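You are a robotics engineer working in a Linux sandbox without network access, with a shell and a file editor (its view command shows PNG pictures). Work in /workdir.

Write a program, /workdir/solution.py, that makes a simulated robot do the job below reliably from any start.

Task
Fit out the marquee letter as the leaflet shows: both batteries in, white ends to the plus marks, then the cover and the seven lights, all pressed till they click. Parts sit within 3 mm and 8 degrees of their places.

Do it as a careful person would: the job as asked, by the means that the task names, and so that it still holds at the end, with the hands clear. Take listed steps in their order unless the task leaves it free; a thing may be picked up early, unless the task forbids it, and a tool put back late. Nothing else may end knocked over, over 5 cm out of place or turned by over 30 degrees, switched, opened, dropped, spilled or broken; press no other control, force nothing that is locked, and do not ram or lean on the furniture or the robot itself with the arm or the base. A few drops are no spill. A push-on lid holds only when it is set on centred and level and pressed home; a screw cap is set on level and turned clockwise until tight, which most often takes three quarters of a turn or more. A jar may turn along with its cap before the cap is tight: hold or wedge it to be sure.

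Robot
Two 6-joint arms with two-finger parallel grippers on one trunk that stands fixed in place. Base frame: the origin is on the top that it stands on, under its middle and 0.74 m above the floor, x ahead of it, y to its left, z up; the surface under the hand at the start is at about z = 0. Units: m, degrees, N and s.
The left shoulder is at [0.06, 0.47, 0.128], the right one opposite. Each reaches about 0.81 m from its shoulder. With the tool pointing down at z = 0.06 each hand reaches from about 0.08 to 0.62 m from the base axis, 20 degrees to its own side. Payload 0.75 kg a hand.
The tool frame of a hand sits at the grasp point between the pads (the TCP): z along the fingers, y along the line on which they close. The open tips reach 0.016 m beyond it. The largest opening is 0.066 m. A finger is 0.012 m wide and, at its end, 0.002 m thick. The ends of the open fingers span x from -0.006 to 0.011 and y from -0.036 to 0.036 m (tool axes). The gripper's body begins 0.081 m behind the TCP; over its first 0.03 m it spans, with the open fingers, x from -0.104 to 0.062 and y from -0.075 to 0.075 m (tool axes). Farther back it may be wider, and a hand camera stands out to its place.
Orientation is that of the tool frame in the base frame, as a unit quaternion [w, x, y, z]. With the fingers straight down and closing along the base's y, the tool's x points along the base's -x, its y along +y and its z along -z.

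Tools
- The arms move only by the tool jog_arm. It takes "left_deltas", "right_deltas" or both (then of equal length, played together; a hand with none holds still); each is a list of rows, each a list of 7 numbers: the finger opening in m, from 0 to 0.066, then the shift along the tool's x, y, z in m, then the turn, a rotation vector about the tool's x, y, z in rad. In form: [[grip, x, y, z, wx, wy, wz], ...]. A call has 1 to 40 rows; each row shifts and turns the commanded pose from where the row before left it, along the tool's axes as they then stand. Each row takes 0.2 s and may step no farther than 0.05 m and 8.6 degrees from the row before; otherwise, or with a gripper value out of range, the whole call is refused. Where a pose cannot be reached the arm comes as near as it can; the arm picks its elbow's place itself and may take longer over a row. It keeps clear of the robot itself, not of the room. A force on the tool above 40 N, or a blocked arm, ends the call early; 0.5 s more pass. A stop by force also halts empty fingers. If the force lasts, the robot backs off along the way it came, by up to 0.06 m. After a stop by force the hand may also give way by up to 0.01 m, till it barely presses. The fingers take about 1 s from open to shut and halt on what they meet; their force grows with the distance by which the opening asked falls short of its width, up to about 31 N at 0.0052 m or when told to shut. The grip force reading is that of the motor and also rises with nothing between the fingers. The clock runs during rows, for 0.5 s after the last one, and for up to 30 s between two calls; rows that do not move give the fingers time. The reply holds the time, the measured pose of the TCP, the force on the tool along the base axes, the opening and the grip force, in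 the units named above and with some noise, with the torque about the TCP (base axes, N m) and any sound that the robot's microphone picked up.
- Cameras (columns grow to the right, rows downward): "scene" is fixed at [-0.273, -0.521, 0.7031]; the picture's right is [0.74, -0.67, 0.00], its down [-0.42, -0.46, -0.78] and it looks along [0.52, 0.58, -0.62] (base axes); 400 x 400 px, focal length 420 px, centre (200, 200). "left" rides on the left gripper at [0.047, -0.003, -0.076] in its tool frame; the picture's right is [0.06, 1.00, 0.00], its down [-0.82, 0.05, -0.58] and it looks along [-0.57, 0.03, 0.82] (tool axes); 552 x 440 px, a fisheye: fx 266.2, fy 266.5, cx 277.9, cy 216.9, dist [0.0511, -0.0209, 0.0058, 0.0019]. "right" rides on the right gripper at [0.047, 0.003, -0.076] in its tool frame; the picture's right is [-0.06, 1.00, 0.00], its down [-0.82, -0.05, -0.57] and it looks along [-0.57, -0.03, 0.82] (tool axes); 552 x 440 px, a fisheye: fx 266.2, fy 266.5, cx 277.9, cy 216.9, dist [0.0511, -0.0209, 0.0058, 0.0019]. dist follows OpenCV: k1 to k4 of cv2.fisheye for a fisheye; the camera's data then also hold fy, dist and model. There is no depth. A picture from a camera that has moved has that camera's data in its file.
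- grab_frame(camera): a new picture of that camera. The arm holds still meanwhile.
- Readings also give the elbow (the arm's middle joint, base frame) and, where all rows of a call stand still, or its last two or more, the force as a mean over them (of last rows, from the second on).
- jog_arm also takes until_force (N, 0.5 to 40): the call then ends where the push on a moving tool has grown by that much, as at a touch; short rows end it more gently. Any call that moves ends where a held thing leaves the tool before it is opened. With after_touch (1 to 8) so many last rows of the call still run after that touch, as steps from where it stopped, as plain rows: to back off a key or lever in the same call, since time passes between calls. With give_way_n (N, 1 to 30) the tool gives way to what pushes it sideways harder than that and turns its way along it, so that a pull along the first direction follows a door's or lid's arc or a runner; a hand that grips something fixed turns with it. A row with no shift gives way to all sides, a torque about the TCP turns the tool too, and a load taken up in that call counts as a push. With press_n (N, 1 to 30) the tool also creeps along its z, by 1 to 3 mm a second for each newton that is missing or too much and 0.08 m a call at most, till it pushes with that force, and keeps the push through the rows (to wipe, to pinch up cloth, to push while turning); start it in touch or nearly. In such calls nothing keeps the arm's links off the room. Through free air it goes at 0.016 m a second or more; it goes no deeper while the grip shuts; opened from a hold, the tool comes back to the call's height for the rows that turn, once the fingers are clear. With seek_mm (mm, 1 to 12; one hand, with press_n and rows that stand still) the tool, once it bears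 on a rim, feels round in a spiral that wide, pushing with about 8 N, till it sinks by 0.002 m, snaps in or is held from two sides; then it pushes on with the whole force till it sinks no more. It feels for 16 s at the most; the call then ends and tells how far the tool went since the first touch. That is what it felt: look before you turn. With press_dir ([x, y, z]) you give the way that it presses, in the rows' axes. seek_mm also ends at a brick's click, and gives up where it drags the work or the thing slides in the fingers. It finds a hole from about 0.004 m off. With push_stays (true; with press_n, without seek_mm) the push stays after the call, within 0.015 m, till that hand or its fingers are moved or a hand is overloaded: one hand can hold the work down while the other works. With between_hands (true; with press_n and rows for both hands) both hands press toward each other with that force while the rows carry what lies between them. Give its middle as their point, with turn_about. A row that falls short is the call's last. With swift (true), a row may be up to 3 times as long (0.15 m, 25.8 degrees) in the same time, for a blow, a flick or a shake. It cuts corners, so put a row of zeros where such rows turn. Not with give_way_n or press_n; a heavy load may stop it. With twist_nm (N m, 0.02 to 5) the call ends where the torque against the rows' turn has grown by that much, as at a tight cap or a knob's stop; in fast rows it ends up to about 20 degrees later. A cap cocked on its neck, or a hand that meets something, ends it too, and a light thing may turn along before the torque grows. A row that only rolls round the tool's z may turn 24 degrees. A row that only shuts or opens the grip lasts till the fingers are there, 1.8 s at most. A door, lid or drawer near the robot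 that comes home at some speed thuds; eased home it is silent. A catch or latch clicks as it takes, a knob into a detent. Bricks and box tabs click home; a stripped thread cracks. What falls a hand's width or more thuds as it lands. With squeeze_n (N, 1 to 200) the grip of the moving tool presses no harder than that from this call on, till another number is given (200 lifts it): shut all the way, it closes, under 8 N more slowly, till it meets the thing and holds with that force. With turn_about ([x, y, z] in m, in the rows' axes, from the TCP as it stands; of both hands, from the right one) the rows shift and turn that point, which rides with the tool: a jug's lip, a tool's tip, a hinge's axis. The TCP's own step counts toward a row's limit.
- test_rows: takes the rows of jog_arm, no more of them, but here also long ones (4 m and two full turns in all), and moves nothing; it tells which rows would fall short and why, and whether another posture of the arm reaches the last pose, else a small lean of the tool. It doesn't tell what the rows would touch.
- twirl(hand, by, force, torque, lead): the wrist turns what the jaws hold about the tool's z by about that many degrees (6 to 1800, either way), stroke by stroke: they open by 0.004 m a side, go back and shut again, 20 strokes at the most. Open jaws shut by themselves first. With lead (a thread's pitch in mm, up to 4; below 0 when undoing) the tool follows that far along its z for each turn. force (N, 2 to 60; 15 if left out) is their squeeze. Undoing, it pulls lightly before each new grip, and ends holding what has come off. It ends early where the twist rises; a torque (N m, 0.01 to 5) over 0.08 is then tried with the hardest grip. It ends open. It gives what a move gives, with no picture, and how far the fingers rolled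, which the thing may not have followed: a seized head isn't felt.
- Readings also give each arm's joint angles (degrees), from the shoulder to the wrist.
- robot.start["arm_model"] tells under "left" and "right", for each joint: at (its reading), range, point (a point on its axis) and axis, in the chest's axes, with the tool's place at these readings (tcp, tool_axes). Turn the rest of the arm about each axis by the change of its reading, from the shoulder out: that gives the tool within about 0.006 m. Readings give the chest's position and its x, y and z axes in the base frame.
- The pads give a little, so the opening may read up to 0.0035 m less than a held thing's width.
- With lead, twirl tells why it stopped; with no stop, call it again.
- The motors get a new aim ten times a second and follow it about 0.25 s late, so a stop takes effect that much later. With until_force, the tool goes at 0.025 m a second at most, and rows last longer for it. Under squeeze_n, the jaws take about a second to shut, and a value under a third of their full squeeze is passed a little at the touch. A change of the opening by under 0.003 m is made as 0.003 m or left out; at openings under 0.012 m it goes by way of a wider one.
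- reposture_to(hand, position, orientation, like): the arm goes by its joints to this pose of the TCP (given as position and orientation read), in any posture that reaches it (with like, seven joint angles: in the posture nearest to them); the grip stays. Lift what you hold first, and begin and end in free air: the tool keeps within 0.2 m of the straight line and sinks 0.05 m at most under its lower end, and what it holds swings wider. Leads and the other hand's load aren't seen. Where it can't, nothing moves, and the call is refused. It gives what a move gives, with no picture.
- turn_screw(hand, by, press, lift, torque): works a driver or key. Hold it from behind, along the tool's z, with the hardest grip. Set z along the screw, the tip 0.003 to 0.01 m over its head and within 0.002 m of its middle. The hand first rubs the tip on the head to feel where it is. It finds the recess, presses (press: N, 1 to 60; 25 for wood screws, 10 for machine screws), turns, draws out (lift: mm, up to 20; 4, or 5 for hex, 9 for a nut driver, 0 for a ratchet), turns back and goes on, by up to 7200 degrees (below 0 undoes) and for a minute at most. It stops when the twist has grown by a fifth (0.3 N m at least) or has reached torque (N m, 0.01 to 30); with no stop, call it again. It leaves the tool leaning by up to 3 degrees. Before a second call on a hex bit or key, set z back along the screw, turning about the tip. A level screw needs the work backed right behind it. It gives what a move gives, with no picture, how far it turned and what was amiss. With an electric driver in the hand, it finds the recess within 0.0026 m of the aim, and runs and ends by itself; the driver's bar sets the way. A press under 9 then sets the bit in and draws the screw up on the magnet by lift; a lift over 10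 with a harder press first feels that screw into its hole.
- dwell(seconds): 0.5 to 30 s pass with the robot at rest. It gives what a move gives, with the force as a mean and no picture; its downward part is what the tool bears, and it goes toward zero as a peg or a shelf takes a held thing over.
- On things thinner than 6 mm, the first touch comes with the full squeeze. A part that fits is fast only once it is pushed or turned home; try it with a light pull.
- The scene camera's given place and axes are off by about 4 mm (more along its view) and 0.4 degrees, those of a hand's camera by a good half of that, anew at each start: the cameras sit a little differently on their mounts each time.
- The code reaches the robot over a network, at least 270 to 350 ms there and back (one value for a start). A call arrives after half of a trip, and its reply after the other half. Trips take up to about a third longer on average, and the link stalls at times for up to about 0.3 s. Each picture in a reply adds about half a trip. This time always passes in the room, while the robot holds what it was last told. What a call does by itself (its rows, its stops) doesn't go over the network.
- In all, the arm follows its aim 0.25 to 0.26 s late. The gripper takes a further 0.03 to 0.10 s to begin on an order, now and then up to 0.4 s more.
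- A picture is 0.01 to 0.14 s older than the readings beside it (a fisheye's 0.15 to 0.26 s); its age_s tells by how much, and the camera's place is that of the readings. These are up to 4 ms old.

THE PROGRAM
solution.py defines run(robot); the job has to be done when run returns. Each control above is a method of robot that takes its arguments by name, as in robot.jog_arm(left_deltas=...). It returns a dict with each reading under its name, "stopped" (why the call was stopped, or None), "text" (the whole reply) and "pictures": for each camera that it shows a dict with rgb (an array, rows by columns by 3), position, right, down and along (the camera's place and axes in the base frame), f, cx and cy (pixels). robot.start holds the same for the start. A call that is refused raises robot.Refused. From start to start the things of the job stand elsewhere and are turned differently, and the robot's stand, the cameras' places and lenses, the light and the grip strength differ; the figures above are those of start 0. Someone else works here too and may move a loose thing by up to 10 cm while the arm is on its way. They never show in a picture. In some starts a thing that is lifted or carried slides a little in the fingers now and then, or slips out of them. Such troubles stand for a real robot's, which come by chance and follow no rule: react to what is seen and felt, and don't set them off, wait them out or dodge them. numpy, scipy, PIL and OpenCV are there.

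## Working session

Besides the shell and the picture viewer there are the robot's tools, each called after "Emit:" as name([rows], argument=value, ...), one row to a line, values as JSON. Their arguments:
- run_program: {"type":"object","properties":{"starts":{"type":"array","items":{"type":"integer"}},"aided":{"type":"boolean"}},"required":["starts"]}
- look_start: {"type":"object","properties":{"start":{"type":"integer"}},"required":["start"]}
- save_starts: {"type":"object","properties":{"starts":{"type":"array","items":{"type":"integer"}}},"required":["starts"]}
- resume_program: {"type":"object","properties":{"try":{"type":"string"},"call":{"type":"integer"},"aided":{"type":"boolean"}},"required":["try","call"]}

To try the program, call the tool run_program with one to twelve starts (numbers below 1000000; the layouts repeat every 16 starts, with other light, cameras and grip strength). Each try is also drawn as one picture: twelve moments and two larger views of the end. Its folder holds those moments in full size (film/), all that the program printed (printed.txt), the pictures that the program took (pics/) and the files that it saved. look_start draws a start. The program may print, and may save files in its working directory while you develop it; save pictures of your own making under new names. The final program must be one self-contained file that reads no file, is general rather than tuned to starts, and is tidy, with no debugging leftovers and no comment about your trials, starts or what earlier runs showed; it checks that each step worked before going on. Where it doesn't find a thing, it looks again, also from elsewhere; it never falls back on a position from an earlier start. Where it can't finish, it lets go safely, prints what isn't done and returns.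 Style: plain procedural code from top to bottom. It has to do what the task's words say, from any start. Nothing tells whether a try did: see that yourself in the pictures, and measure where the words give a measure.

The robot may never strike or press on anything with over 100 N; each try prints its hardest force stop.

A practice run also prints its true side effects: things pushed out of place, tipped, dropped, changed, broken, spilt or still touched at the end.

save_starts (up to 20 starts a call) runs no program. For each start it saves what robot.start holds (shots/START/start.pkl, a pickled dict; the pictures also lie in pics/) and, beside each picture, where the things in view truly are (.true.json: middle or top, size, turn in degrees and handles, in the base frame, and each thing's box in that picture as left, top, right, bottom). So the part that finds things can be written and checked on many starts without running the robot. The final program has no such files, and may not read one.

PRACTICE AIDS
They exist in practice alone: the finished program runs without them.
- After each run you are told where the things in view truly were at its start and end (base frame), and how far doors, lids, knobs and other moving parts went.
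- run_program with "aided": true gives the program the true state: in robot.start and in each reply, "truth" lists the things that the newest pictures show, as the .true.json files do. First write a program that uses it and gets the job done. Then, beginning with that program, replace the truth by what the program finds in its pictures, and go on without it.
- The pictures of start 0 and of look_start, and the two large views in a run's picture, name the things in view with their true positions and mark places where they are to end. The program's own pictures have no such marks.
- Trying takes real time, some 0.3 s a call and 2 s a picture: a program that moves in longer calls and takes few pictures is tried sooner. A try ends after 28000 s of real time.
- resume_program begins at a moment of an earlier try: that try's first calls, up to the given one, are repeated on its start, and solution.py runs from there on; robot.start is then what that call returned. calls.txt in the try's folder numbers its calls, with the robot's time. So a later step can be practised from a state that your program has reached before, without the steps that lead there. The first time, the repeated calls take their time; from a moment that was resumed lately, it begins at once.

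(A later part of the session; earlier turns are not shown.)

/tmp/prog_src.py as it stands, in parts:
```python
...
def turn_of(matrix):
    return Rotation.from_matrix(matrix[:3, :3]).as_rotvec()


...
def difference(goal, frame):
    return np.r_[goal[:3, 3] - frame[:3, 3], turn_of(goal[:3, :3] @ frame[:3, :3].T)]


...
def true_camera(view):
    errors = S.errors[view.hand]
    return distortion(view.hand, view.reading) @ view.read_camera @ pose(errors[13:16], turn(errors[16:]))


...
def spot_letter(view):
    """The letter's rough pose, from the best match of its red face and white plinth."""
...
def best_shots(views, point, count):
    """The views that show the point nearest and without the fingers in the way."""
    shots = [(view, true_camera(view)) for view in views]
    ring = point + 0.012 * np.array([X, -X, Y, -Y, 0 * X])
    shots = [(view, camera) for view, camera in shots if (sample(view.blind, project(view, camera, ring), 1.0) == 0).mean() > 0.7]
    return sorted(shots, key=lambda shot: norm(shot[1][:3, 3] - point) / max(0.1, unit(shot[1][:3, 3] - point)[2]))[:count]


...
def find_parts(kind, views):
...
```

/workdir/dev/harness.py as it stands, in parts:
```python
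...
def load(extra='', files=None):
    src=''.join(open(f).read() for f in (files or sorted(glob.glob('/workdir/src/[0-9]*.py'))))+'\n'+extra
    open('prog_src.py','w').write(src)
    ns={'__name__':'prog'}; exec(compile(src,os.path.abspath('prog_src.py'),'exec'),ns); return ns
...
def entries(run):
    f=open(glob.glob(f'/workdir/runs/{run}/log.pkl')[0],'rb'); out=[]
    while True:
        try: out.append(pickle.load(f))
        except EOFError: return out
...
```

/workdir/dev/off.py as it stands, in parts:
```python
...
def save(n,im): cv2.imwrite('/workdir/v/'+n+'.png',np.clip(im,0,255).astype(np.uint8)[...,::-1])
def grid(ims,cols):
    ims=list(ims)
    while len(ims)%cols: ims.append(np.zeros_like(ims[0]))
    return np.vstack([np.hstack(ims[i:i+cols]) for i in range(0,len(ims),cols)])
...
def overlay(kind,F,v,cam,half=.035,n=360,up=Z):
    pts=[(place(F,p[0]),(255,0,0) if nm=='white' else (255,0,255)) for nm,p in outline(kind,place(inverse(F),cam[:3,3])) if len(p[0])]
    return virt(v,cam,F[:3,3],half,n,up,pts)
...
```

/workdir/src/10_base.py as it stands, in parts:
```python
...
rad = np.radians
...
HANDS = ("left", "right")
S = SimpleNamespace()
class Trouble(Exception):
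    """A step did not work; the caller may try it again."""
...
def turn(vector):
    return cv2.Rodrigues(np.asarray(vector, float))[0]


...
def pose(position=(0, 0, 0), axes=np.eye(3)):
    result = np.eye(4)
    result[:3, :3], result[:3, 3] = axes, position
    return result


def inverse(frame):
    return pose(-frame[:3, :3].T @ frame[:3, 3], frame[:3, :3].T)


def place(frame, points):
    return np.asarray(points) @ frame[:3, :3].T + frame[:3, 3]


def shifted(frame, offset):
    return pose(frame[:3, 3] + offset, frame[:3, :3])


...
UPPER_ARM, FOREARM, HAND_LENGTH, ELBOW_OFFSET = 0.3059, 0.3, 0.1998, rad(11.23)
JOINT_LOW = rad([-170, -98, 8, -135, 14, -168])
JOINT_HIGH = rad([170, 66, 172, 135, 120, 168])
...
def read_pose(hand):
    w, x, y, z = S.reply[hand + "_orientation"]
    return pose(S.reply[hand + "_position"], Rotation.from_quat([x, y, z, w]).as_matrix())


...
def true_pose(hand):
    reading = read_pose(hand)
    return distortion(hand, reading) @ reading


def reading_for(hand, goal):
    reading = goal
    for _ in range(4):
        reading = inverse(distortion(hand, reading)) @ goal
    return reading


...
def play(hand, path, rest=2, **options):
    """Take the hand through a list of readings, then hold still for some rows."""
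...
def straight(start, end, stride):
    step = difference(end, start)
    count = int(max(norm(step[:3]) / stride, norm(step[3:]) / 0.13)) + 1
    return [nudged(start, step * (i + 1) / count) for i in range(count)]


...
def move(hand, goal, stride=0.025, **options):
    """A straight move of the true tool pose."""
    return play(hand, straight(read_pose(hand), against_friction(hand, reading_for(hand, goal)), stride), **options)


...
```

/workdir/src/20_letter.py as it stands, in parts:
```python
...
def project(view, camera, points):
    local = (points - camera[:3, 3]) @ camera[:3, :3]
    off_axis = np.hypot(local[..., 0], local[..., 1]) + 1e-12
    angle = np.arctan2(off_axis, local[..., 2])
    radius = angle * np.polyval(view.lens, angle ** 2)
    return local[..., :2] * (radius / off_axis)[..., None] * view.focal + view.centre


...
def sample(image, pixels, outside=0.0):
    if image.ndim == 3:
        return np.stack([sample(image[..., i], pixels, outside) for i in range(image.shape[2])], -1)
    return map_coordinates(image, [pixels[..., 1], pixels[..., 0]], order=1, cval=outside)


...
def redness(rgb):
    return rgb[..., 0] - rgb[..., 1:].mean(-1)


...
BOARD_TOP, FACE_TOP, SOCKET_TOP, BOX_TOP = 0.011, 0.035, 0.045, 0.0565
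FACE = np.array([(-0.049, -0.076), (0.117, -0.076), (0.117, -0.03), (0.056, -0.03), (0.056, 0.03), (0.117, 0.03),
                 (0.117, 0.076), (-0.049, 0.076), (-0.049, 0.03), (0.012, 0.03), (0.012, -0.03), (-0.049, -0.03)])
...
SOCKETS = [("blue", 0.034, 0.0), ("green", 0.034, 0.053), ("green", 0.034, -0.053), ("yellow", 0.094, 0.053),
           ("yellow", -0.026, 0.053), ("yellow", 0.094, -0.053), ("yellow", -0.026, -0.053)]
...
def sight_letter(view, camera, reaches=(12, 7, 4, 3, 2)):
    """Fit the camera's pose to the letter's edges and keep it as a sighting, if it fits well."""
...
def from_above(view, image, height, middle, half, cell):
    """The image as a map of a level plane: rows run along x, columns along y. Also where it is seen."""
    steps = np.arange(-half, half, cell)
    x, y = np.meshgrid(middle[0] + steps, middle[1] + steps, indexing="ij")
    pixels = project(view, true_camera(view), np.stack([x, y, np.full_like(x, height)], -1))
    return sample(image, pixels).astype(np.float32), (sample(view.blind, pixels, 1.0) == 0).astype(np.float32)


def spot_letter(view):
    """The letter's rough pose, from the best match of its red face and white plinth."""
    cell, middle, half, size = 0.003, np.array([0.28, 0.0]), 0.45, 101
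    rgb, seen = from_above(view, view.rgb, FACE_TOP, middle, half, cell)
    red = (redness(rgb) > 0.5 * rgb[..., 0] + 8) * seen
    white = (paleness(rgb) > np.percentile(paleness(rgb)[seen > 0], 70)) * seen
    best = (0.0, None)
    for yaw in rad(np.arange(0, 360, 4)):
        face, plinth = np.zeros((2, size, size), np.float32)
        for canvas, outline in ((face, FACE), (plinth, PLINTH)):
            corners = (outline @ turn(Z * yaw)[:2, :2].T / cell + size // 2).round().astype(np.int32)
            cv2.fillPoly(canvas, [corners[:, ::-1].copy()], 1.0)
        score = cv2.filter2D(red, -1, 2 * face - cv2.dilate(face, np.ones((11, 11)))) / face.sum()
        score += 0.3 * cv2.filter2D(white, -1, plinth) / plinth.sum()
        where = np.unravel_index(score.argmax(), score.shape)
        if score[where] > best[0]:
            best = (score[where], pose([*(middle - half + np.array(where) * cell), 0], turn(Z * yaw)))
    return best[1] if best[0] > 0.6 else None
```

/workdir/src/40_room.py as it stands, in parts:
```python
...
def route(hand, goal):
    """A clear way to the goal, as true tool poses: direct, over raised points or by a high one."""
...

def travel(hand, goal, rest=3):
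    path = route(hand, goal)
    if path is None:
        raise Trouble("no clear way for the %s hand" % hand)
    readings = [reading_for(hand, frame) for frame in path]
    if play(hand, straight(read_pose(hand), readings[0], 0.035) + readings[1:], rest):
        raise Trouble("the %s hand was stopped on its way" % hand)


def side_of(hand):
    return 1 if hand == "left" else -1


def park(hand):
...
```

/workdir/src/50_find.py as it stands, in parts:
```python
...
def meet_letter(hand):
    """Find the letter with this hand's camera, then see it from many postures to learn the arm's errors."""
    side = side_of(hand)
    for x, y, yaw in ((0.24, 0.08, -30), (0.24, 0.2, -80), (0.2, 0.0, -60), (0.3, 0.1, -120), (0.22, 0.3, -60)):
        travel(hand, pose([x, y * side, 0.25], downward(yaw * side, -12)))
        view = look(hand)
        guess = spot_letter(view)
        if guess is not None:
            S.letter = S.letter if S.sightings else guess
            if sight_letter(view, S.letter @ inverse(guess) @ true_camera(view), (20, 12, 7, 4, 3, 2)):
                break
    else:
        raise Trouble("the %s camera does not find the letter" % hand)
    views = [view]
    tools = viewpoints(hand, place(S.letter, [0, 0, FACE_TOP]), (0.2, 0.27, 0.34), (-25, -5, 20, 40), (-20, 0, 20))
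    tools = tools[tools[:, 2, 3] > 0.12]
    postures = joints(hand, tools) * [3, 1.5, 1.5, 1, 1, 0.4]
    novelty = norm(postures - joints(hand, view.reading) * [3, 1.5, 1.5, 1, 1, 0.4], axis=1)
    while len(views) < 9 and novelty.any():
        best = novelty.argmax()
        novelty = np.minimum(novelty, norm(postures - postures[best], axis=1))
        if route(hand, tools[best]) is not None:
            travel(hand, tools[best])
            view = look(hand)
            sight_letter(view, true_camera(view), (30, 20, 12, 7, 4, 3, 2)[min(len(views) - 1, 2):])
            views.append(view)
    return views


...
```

```bash
cd /workdir; tail -n 5 runs/010_start*/out.txt; python - <<'E'
import sys; sys.path.insert(0,'dev'); import harness
e=harness.entries('010_start7'); print(e[-1][2]['text']); print(e[-3][2]['text']); print(len(e[-1][1]['left_deltas']))
E
```

```text
==> runs/010_start0/out.txt <==
right 14 13 [285.    2.7   0. ] [0.   0.   0.12] [ 0.   -0.   -0.89] [ 0.25  0.52 -0.   -0.33 -0.05  0.83  1.61  2.71  0.03 -0.11] [-0.24  1.65 -0.75] [-0.22 -0.02 -0.06]
left 28 26 [289.98   1.92   0.  ] [ 0.    0.   -0.33] [-1.34 -0.96  1.55] [ 0.4  -0.15 -1.54 -0.2   0.97  4.27 -1.99 -0.61 -0.05 -0.2 ] [1.36 1.74 0.52] [-0.16 -0.01 -0.19]
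[0.66 0.48 0.73] [0.14 0.13 0.08]

==> runs/010_start1/out.txt <==
right 14 12 [284.23   4.42   0.  ] [0.   0.   0.77] [-0.   -0.    0.97] [ 0.03  0.   -0.   -0.03  0.49  2.32 -0.52 -3.34 -0.11 -0.27] [ 1.4   4.01 -1.58] [-0.03  0.05  0.  ]
left 28 25 [290.33   0.28   0.  ] [0.   0.   0.05] [-0.16  1.28 -0.51] [-0.17  0.41  0.49 -0.08 -0.28 -1.58  0.79  1.17 -0.03 -0.04] [ 1.43  1.95 -0.36] [-0.27 -0.07 -0.04]
[0.51 0.6  0.62] [0.13 0.11 0.07]

==> runs/010_start2/out.txt <==
right 14 12 [347.45 -53.12   0.  ] [ 0.    0.   -0.41] [ 0.    0.   -0.13] [-0.02  0.37 -0.   -0.36  0.18 -1.22 -0.99 -0.35  0.07  0.09] [-0.39 -1.96 -3.92] [-0.07  0.12  0.1 ]
left 28 24 [346.93 -52.28   0.  ] [ 0.    0.   -0.35] [ 0.1  -0.55 -0.75] [ 0.06  0.19  0.09 -0.02 -0.41 -1.   -1.78 -0.13 -0.03 -0.21] [-0.99  0.93 -4.4 ] [-0.41  0.22  0.14]
[66.61 55.98  0.69] [ 0.12  0.12 35.95]

==> runs/010_start3/out.txt <==
right 14 12 [300.25  -2.79   0.  ] [ 0.    0.   -0.58] [-0.   -0.   -1.96] [ 0.04  0.24 -0.   -0.04 -0.35 -1.68 -0.84 -1.7   0.04 -0.17] [-2.19 -0.57  4.34] [-0.11  0.04  0.04]
left 28 25 [296.55  -3.22   0.  ] [ 0.    0.   -0.25] [ 0.98  1.81 -0.24] [-0.15 -0.73  1.12  0.83 -0.11 -4.29 -1.53  1.32 -0.07 -0.13] [ 2.59 -0.29 -0.94] [ 0.05  0.1  -0.1 ]
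[0.49 0.4  0.59] [0.11 0.12 0.11]

==> runs/010_start4/out.txt <==
right 14 11 [241.3   49.52   0.  ] [0.   0.   0.04] [ 0.    0.   -0.08] [ 0.05 -0.34 -0.    0.29  0.15  0.22 -0.09  1.02  0.07 -0.  ] [-0.17 -0.34  2.45] [-0.4  -0.13 -0.07]
left 28 25 [239.81  50.59   0.  ] [0.   0.   0.19] [ 0.18 -0.61 -0.8 ] [-0.04  0.14  0.12 -0.11  0.1   0.23  0.92  0.75 -0.05 -0.37] [ 1.72  0.63 -3.62] [ 0.1   0.   -0.01]
[0.92 0.45 0.64] [0.1  0.15 0.08]

==> runs/010_start5/out.txt <==
right 14 12 [281.1  -42.12   0.  ] [0.   0.   1.12] [-0.    0.   -2.28] [ 0.38 -0.21  0.    0.07 -0.04  3.51  0.67  1.1  -0.05 -0.31] [0.2  2.82 0.64] [0.   0.06 0.07]
left 28 23 [292.85 -48.95   0.  ] [ 0.   0.  -0.3] [-1.23  1.22 -0.17] [ 0.03  0.44 -0.4  -0.43  0.18  0.53 -1.68  3.69  0.02 -0.19] [-1.6   1.46 -4.56] [-0.1  -0.08 -0.09]
[46.35 58.37  0.85] [ 0.13  0.1  36.7 ]

==> runs/010_start6/out.txt <==
right 14 12 [290.47 -52.69   0.  ] [ 0.    0.   -0.22] [-0.   -0.   -1.49] [-0.03  0.42  0.   -0.24 -0.28 -0.71  1.13 -2.02  0.01 -0.25] [ 0.07  2.56 -1.66] [-0.2  -0.04 -0.06]
left 28 24 [293.04 -50.64   0.  ] [ 0.    0.   -0.37] [-1.5  -2.62 -0.93] [ 0.42 -0.03 -2.07 -0.01 -0.04  5.33 -1.81 -0.93 -0.02 -0.18] [0.69 0.6  3.53] [-0.1   0.26 -0.03]
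[0.44 0.54 0.89] [0.11 0.12 0.09]

==> runs/010_start7/out.txt <==
right 14 12 [242.04 -56.29   0.  ] [ 0.    0.   -1.07] [-0.   -0.   -0.94] [-0.04 -0.12  0.    0.05  0.2  -3.09  1.61  1.95  0.07  0.1 ] [ 0.11 -0.63 -3.29] [0.1  0.26 0.02]
t: 124.0
left_position: [0.2044, -0.0398, 0.0919]
left_orientation: [-0.114, 0.879, 0.439, 0.148]
left_contact_force: [0.5, -1.8, 2.0]
left_wrist_torque: [0.0, -0.02, -0.06]
left_gripper_width: 0.066
left_grip_force: 0.0
left_joint angles: [78.9, 64.5, 0.0, 11.2, -14.9, 121.1, -53.8]
left_elbow: [0.117, 0.1791, 0.203]
right_position: [0.2759, -0.4581, 0.2404]
right_orientation: [0.01, -0.019, 0.999, 0.032]
right_contact_force: [0.0, 1.0, -0.5]
right_wrist_torque: [-0.01, -0.04, -0.04]
right_gripper_width: 0.066
right_grip_force: 0.1
right_joint angles: [-0.2, -27.8, 0.0, 114.3, 3.7, 92.5, -2.2]
right_elbow: [-0.0271, -0.47, 0.4211]
left joints allow a turn about the tool's z of: [120.0, -220.0]
chest position: [0.0, -0.0, 0.1282]
chest axes: [[1.0, 0.0, 0.0], [0.0, 1.0, 0.0], [0.0, 0.0, 1.0]]
stops so far: 1
stopped in row 28 (left hand): the arm was blocked; the commanded pose is now the measured one
t: 117.0
left_position: [0.2818, -0.0349, 0.1264]
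left_orientation: [-0.246, -0.411, 0.876, 0.061]
left_contact_force: [0.0, -1.2, -0.2]
left_mean force: [-1.8, 2.78, 0.46]
left_wrist_torque: [0.03, 0.03, 0.01]
left_gripper_width: 0.066
left_grip_force: 0.0
left_joint angles: [56.8, 61.4, 0.0, 13.0, 30.1, 114.3, 117.6]
left_elbow: [0.2201, 0.2259, 0.219]
right_position: [0.2757, -0.458, 0.2402]
right_orientation: [0.01, -0.019, 0.999, 0.032]
right_contact_force: [0.1, 0.7, -0.9]
right_mean force: [-0.72, 0.46, -0.93]
right_wrist_torque: [0.03, 0.01, -0.01]
right_gripper_width: 0.066
right_grip_force: 0.2
right_joint angles: [-0.2, -27.9, 0.0, 114.3, 3.7, 92.5, -2.2]
right_elbow: [-0.0281, -0.4699, 0.421]
left joints allow a turn about the tool's z of: [0.0, 0.0]
chest position: [0.0, -0.0, 0.1282]
chest axes: [[1.0, 0.0, 0.0], [0.0, 1.0, 0.0], [0.0, 0.0, 1.0]]
40
```

View /workdir/runs/010_start7/film.png

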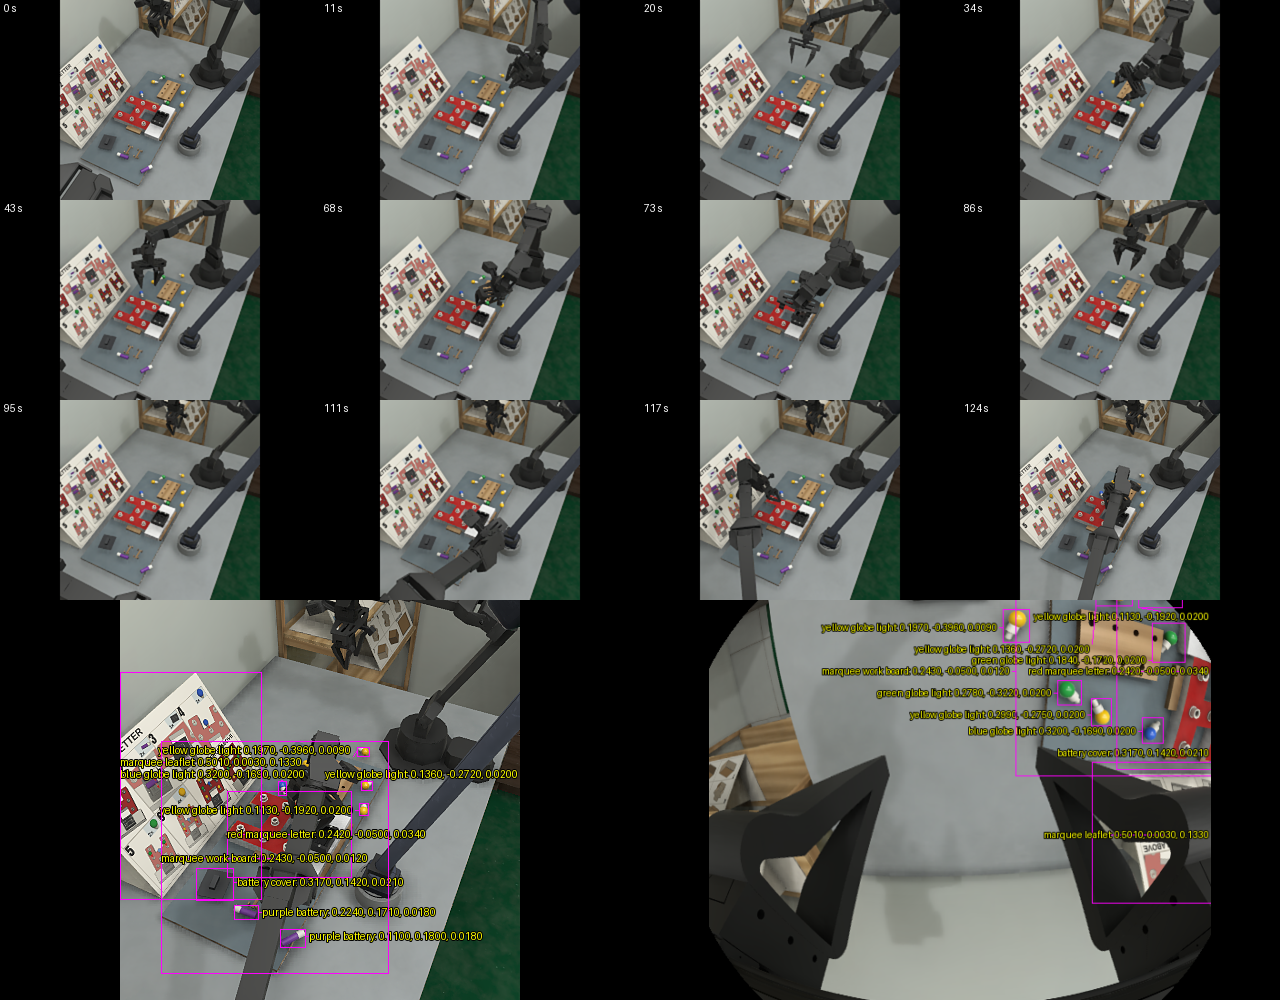

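```bash
cd /workdir; cat >> dev/off.py <<'E'
def restore(run,name='state.pkl'):
    d=pickle.load(open(f'/workdir/runs/{run}/{name}','rb')); views=d.pop('views',[])
    for k,v in d.items(): setattr(S,k,v)
    for v in views: v.rgb=v.rgb.astype(np.float32); v.blind=v.blind.astype(np.float32); v.channels={}
    return views
E
cat > /tmp/t2.py <<'E'
import sys; sys.path.insert(0,'/workdir/dev')
from off import *
ims=[]
for s in (2,5):
    views=restore(f'010_start{s}')
    for i,v in enumerate(S.sightings):
        d=difference(S.letter@v.seen_from,true_camera(v))
        if norm(d[:3])>0.01: print(s,i,v.hand,d)
    for i in (0,14):
        g=spot_letter(views[i]); print(g[:3,3],np.degrees(turn_of(g))); ims.append(views[i].rgb)
save('a',grid(ims,2))
E
python /tmp/t2.py
```

```text
2 12 left [ 0.33 -0.28  0.    0.   -0.01 -3.14]
[ 0.35 -0.05  0.  ] [0. 0. 0.]
[ 0.42 -0.05  0.  ] [  0.   0. 180.]
5 12 left [ 0.23 -0.29  0.   -0.   -0.   -3.14]
[ 0.29 -0.05  0.  ] [0. 0. 0.]
[ 0.29 -0.05  0.  ] [0. 0. 0.]
```

View /workdir/v/a.png

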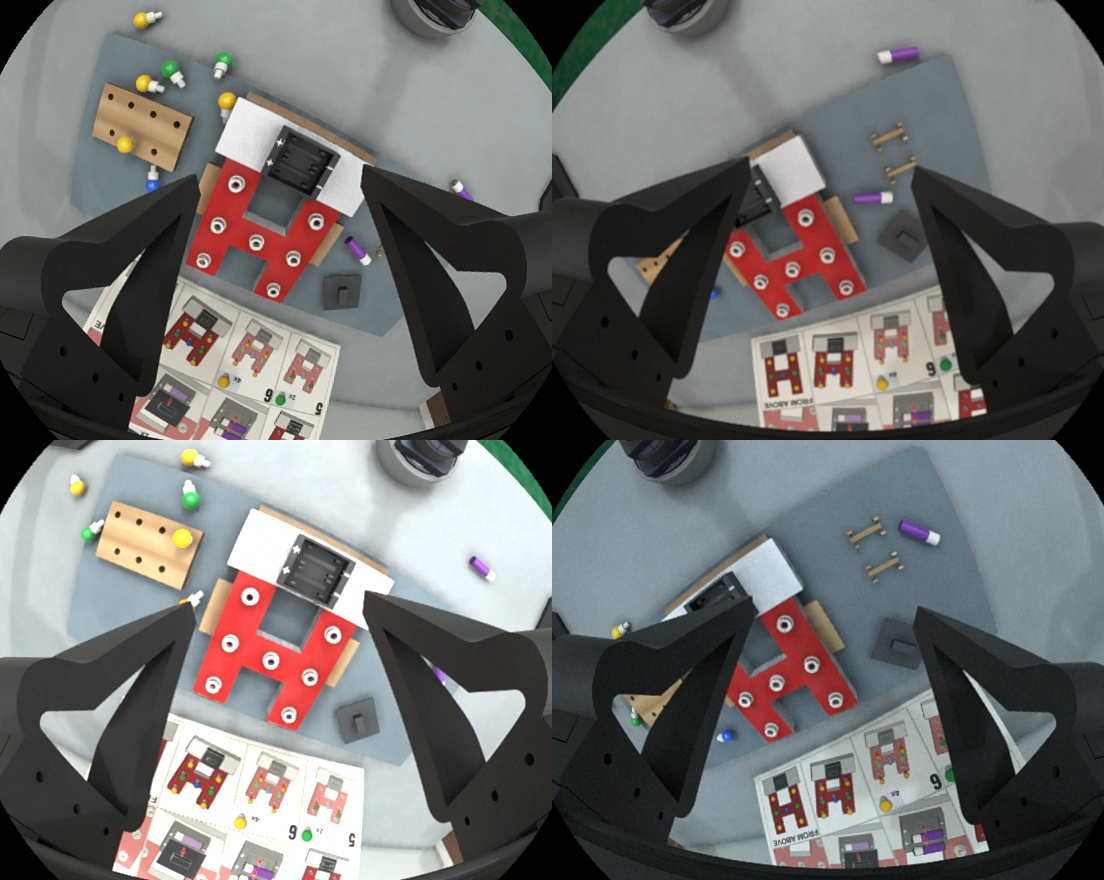

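```bash
cd /workdir; python - <<'E'
p='src/20_letter.py'; s=open(p).read()
a=s.index('def spot_letter'); 
s=s[:a]+'''def spot_letter(view):
    """The letter's rough pose: the best match of its red face, with the paler end as the plinth."""
    cell, middle, half, size = 0.003, np.array([0.28, 0.0]), 0.45, 101
    rgb, seen = from_above(view, view.rgb, FACE_TOP, middle, half, cell)
    red = (redness(rgb) > 0.5 * rgb[..., 0] + 8) * seen
    best, guess = 0.5, None
    for yaw in rad(np.arange(0, 180, 4)):
        face = np.zeros((size, size), np.float32)
        corners = (FACE @ turn(Z * yaw)[:2, :2].T / cell + size // 2).round().astype(np.int32)
        cv2.fillPoly(face, [corners[:, ::-1].copy()], 1.0)
        score = cv2.filter2D(red, -1, 2 * face - cv2.dilate(face, np.ones((11, 11)))) / face.sum()
        where = np.unravel_index(score.argmax(), score.shape)
        if score[where] > best:
            best, guess = score[where], pose([*(middle - half + np.array(where) * cell), 0], turn(Z * yaw))
    if guess is None:
        return None
    guesses = [guess, guess @ pose(X * 2 * SOCKETS[0][1], turn(Z * np.pi))]
    strip = np.array([(x, y, FACE_TOP) for x in np.linspace(-0.066, -0.054, 4) for y in np.linspace(-0.084, 0.084, 40) if abs(y) > 0.044])
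    pixels = np.array([project(view, true_camera(view), place(frame, strip)) for frame in guesses])
    seen = sample(view.blind, pixels, 1.0) == 0
    if seen.sum(1).min() < 20:
        return None
    ends = [np.median(sample(view.rgb.min(-1), pixels[i][seen[i]])) for i in range(2)]
    return guesses[np.argmax(ends)] if max(ends) > 1.2 * min(ends) else None
'''
open(p,'w').write(s)
p='src/10_base.py'; s=open(p).read()
s=s.replace("JOINT_LOW = rad([-170, -98, 8, -135, 14, -168])","JOINT_LOW = rad([-170, -98, 24, -135, 14, -168])")
open(p,'w').write(s)
p='src/40_room.py'; s=open(p).read()
a=s.index('def travel'); b=s.index('def side_of')
s=s[:a]+'''def travel(hand, goal, rest=3):
    for _ in range(2):
        path = route(hand, goal)
        if path is None:
            raise Trouble("no clear way for the %s hand" % hand)
        readings = [reading_for(hand, frame) for frame in path]
        if not play(hand, straight(read_pose(hand), readings[0], 0.035) + readings[1:], rest):
            return
        move(hand, shifted(true_pose(hand), Z * 0.02))
    raise Trouble("the %s hand was stopped on its way" % hand)


'''+s[b:]
open(p,'w').write(s)
p='src/50_find.py'; s=open(p).read()
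s=s.replace('''        if guess is not None:
            S.letter = S.letter if S.sightings else guess
            if sight_letter(view, S.letter @ inverse(guess) @ true_camera(view), (20, 12, 7, 4, 3, 2)):
                break
''','''        if guess is not None and not (S.sightings and guess[:3, 0] @ S.letter[:3, 0] < 0.9):
            S.letter = S.letter if S.sightings else guess
            if sight_letter(view, S.letter @ inverse(guess) @ true_camera(view), (20, 12, 7, 4, 3, 2)):
                break
''')
open(p,'w').write(s)
E
cat > /tmp/t2.py <<'E'
import sys; sys.path.insert(0,'/workdir/dev')
from off import *
import time
for s in range(7):
    views=restore(f'010_start{s}'); S.errors={h:np.zeros(19) for h in HANDS}
    for i in (0,14):
        t=time.time(); g=spot_letter(views[i]); print(s,i,None if g is None else (g[:3,3],np.degrees(turn_of(g))),round(time.time()-t,2))
E
python /tmp/t2.py
```

```text
0 0 (array([0.29, 0.01, 0.  ]), array([0., 0., 4.])) 0.17
0 14 (array([0.27, 0.  , 0.  ]), array([0., 0., 0.])) 0.18
1 0 (array([ 0.3 , -0.02,  0.  ]), array([0., 0., 0.])) 0.17
1 14 (array([0.3, 0. , 0. ]), array([0., 0., 0.])) 0.16
2 0 (array([ 0.33, -0.05,  0.  ]), array([0., 0., 0.])) 0.18
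2 14 (array([ 0.34, -0.03,  0.  ]), array([0., 0., 0.])) 0.18
3 0 (array([ 0.29, -0.01,  0.  ]), array([0., 0., 0.])) 0.18
3 14 (array([0.31, 0.01, 0.  ]), array([0., 0., 0.])) 0.17
4 0 None 0.15
4 14 (array([0.24, 0.04, 0.  ]), array([0., 0., 0.])) 0.17
5 0 (array([ 0.3 , -0.05,  0.  ]), array([0., 0., 0.])) 0.18
5 14 (array([ 0.3 , -0.03,  0.  ]), array([0., 0., 4.])) 0.18
6 0 (array([ 0.29, -0.05,  0.  ]), array([0., 0., 0.])) 0.18
6 14 (array([ 0.27, -0.05,  0.  ]), array([0., 0., 0.])) 0.16
```

```bash
cd /workdir; cat > dev/t_find.py <<'E'
import sys; sys.path.insert(0,'/workdir/dev')
from off import *
import time, json, glob
def truth(s):
    T={}
    for f in glob.glob(f'/workdir/shots/{s%16}/pics/*.true.json'):
        d=json.load(open(f)); d=d if isinstance(d,list) else d.get('things',d)
        for t in d: T[(t['name'],tuple(np.round(t['middle'],3)))]=t
    return list(T.values())
if __name__=='__main__':
  for run in sys.argv[1:]:
    s=int(run.split('start')[1]); views=restore(run); T=truth(s); t0=time.time(); ims=[]
    L=[t for t in T if 'letter' in t['name']]
    off=(np.array(L[0]['middle'])-S.letter[:3,3])*[1,1,0] if L else 0
    line=[]
    for kind in ('battery','cover','yellow','green','blue'):
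        P=find_parts(kind,views); mine=[t for t in T if kind in t['name'] and (kind=='cover')==('cover' in t['name'])]
        for p in P:
            c=place(p.frame,Z*(0.0085 if kind in('yellow','green','blue') else 0))+off
            d=min(norm(c-t['middle']) for t in mine) if mine else 9
            line.append('%s %.1f(%.1f,%d)%s'%(kind[:3],d*1000,p.merit,np.degrees(np.arcsin(p.frame[2,2])),'!!' if d>0.007 else ''))
            v,cam=best_shots(views,p.frame[:3,3],1)[0]; ims.append(overlay(kind,p.frame,v,cam,.05 if kind=='cover' else .035,150))
        if len(P)!=len(mine): line.append('%s COUNT %d/%d'%(kind,len(P),len(mine)))
    print(run,round(time.time()-t0,1),'s',' '.join(line)); save('f%d'%s,grid(ims+[np.zeros_like(ims[0])]*max(0,12-len(ims)),12)[:150])
E
python - <<'E'
import json; d=json.load(open('/workdir/shots/0/pics/000_scene.true.json')); print(str(d)[:700])
E
python dev/t_find.py 010_start{0,1,3,4,6}
```

```text
{'time_s': 0.0, 'things': [{'name': 'purple battery', 'centre': [0.223, 0.185, 0.022], 'size': [0.05, 0.014, 0.014], 'yaw': -90.0, 'tilt': 0, 'foot_top_z': [0.015, 0.029], 'box': [149, 192, 164, 206]}, {'name': 'purple battery', 'centre': [0.247, 0.244, 0.018], 'size': [0.05, 0.014, 0.014], 'yaw': 170.0, 'tilt': 0, 'foot_top_z': [0.011, 0.025], 'box': [142, 181, 160, 192]}, {'name': 'battery cover', 'centre': [0.332, 0.213, 0.021], 'size': [0.068, 0.058, 0.019], 'yaw': 61.0, 'tilt': 0, 'foot_top_z': [0.011, 0.03], 'box': [169, 171, 194, 188]}, {'name': 'yellow globe light', 'centre': [0.169, -0.155, 0.02], 'size': [0.021, 0.021, 0.038], 'yaw': 167.0, 'tilt': 77, 'foot_top_z': [0.003, 0.036],Traceback (most recent call last):
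  File "/workdir/dev/t_find.py", line 12, in <module>
    s=int(run.split('start')[1]); views=restore(run); T=truth(s); t0=time.time(); ims=[]
                                                        ~~~~~^^^
  File "/workdir/dev/t_find.py", line 8, in truth
    for t in d: T[(t['name'],tuple(np.round(t['middle'],3)))]=t
                                            ~^^^^^^^^^^
KeyError: 'middle'
```

```bash
cd /workdir; sed -i "s/'middle'/'centre'/g" dev/t_find.py; python dev/t_find.py 010_start{0,1,3,4,6}
```

```text
Traceback (most recent call last):
  File "/workdir/dev/t_find.py", line 17, in <module>
    P=find_parts(kind,views); mine=[t for t in T if kind in t['name'] and (kind=='cover')==('cover' in t['name'])]
  File "/tmp/prog_src.py", line 937, in find_parts
    found = sorted(find_covers(views) if kind == "cover" else find_rods(kind, views), key=lambda part: -part.merit)
                                                              ~~~~~~~~~^^^^^^^^^^^^^
  File "/tmp/prog_src.py", line 890, in find_rods
    for anchor, group in gather([line for view in views for line in blobs(view, kind)]):
                         ~~~~~~^^^^^^^^^^^^^^^^^^^^^^^^^^^^^^^^^^^^^^^^^^^^^^^^^^^^^^^^
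  File "/tmp/prog_src.py", line 824, in gather
    groups.append((crossing(group, points[best, 2], 0.01), group))
                   ~~~~~~~~^^^^^^^^^^^^^^^^^^^^^^^^^^^^^^
  File "/tmp/prog_src.py", line 811, in crossing
    return np.linalg.solve(normal, pull)
           ~~~~~~~~~~~~~~~^^^^^^^^^^^^^^
numpy.linalg.LinAlgError: Singular matrix
```

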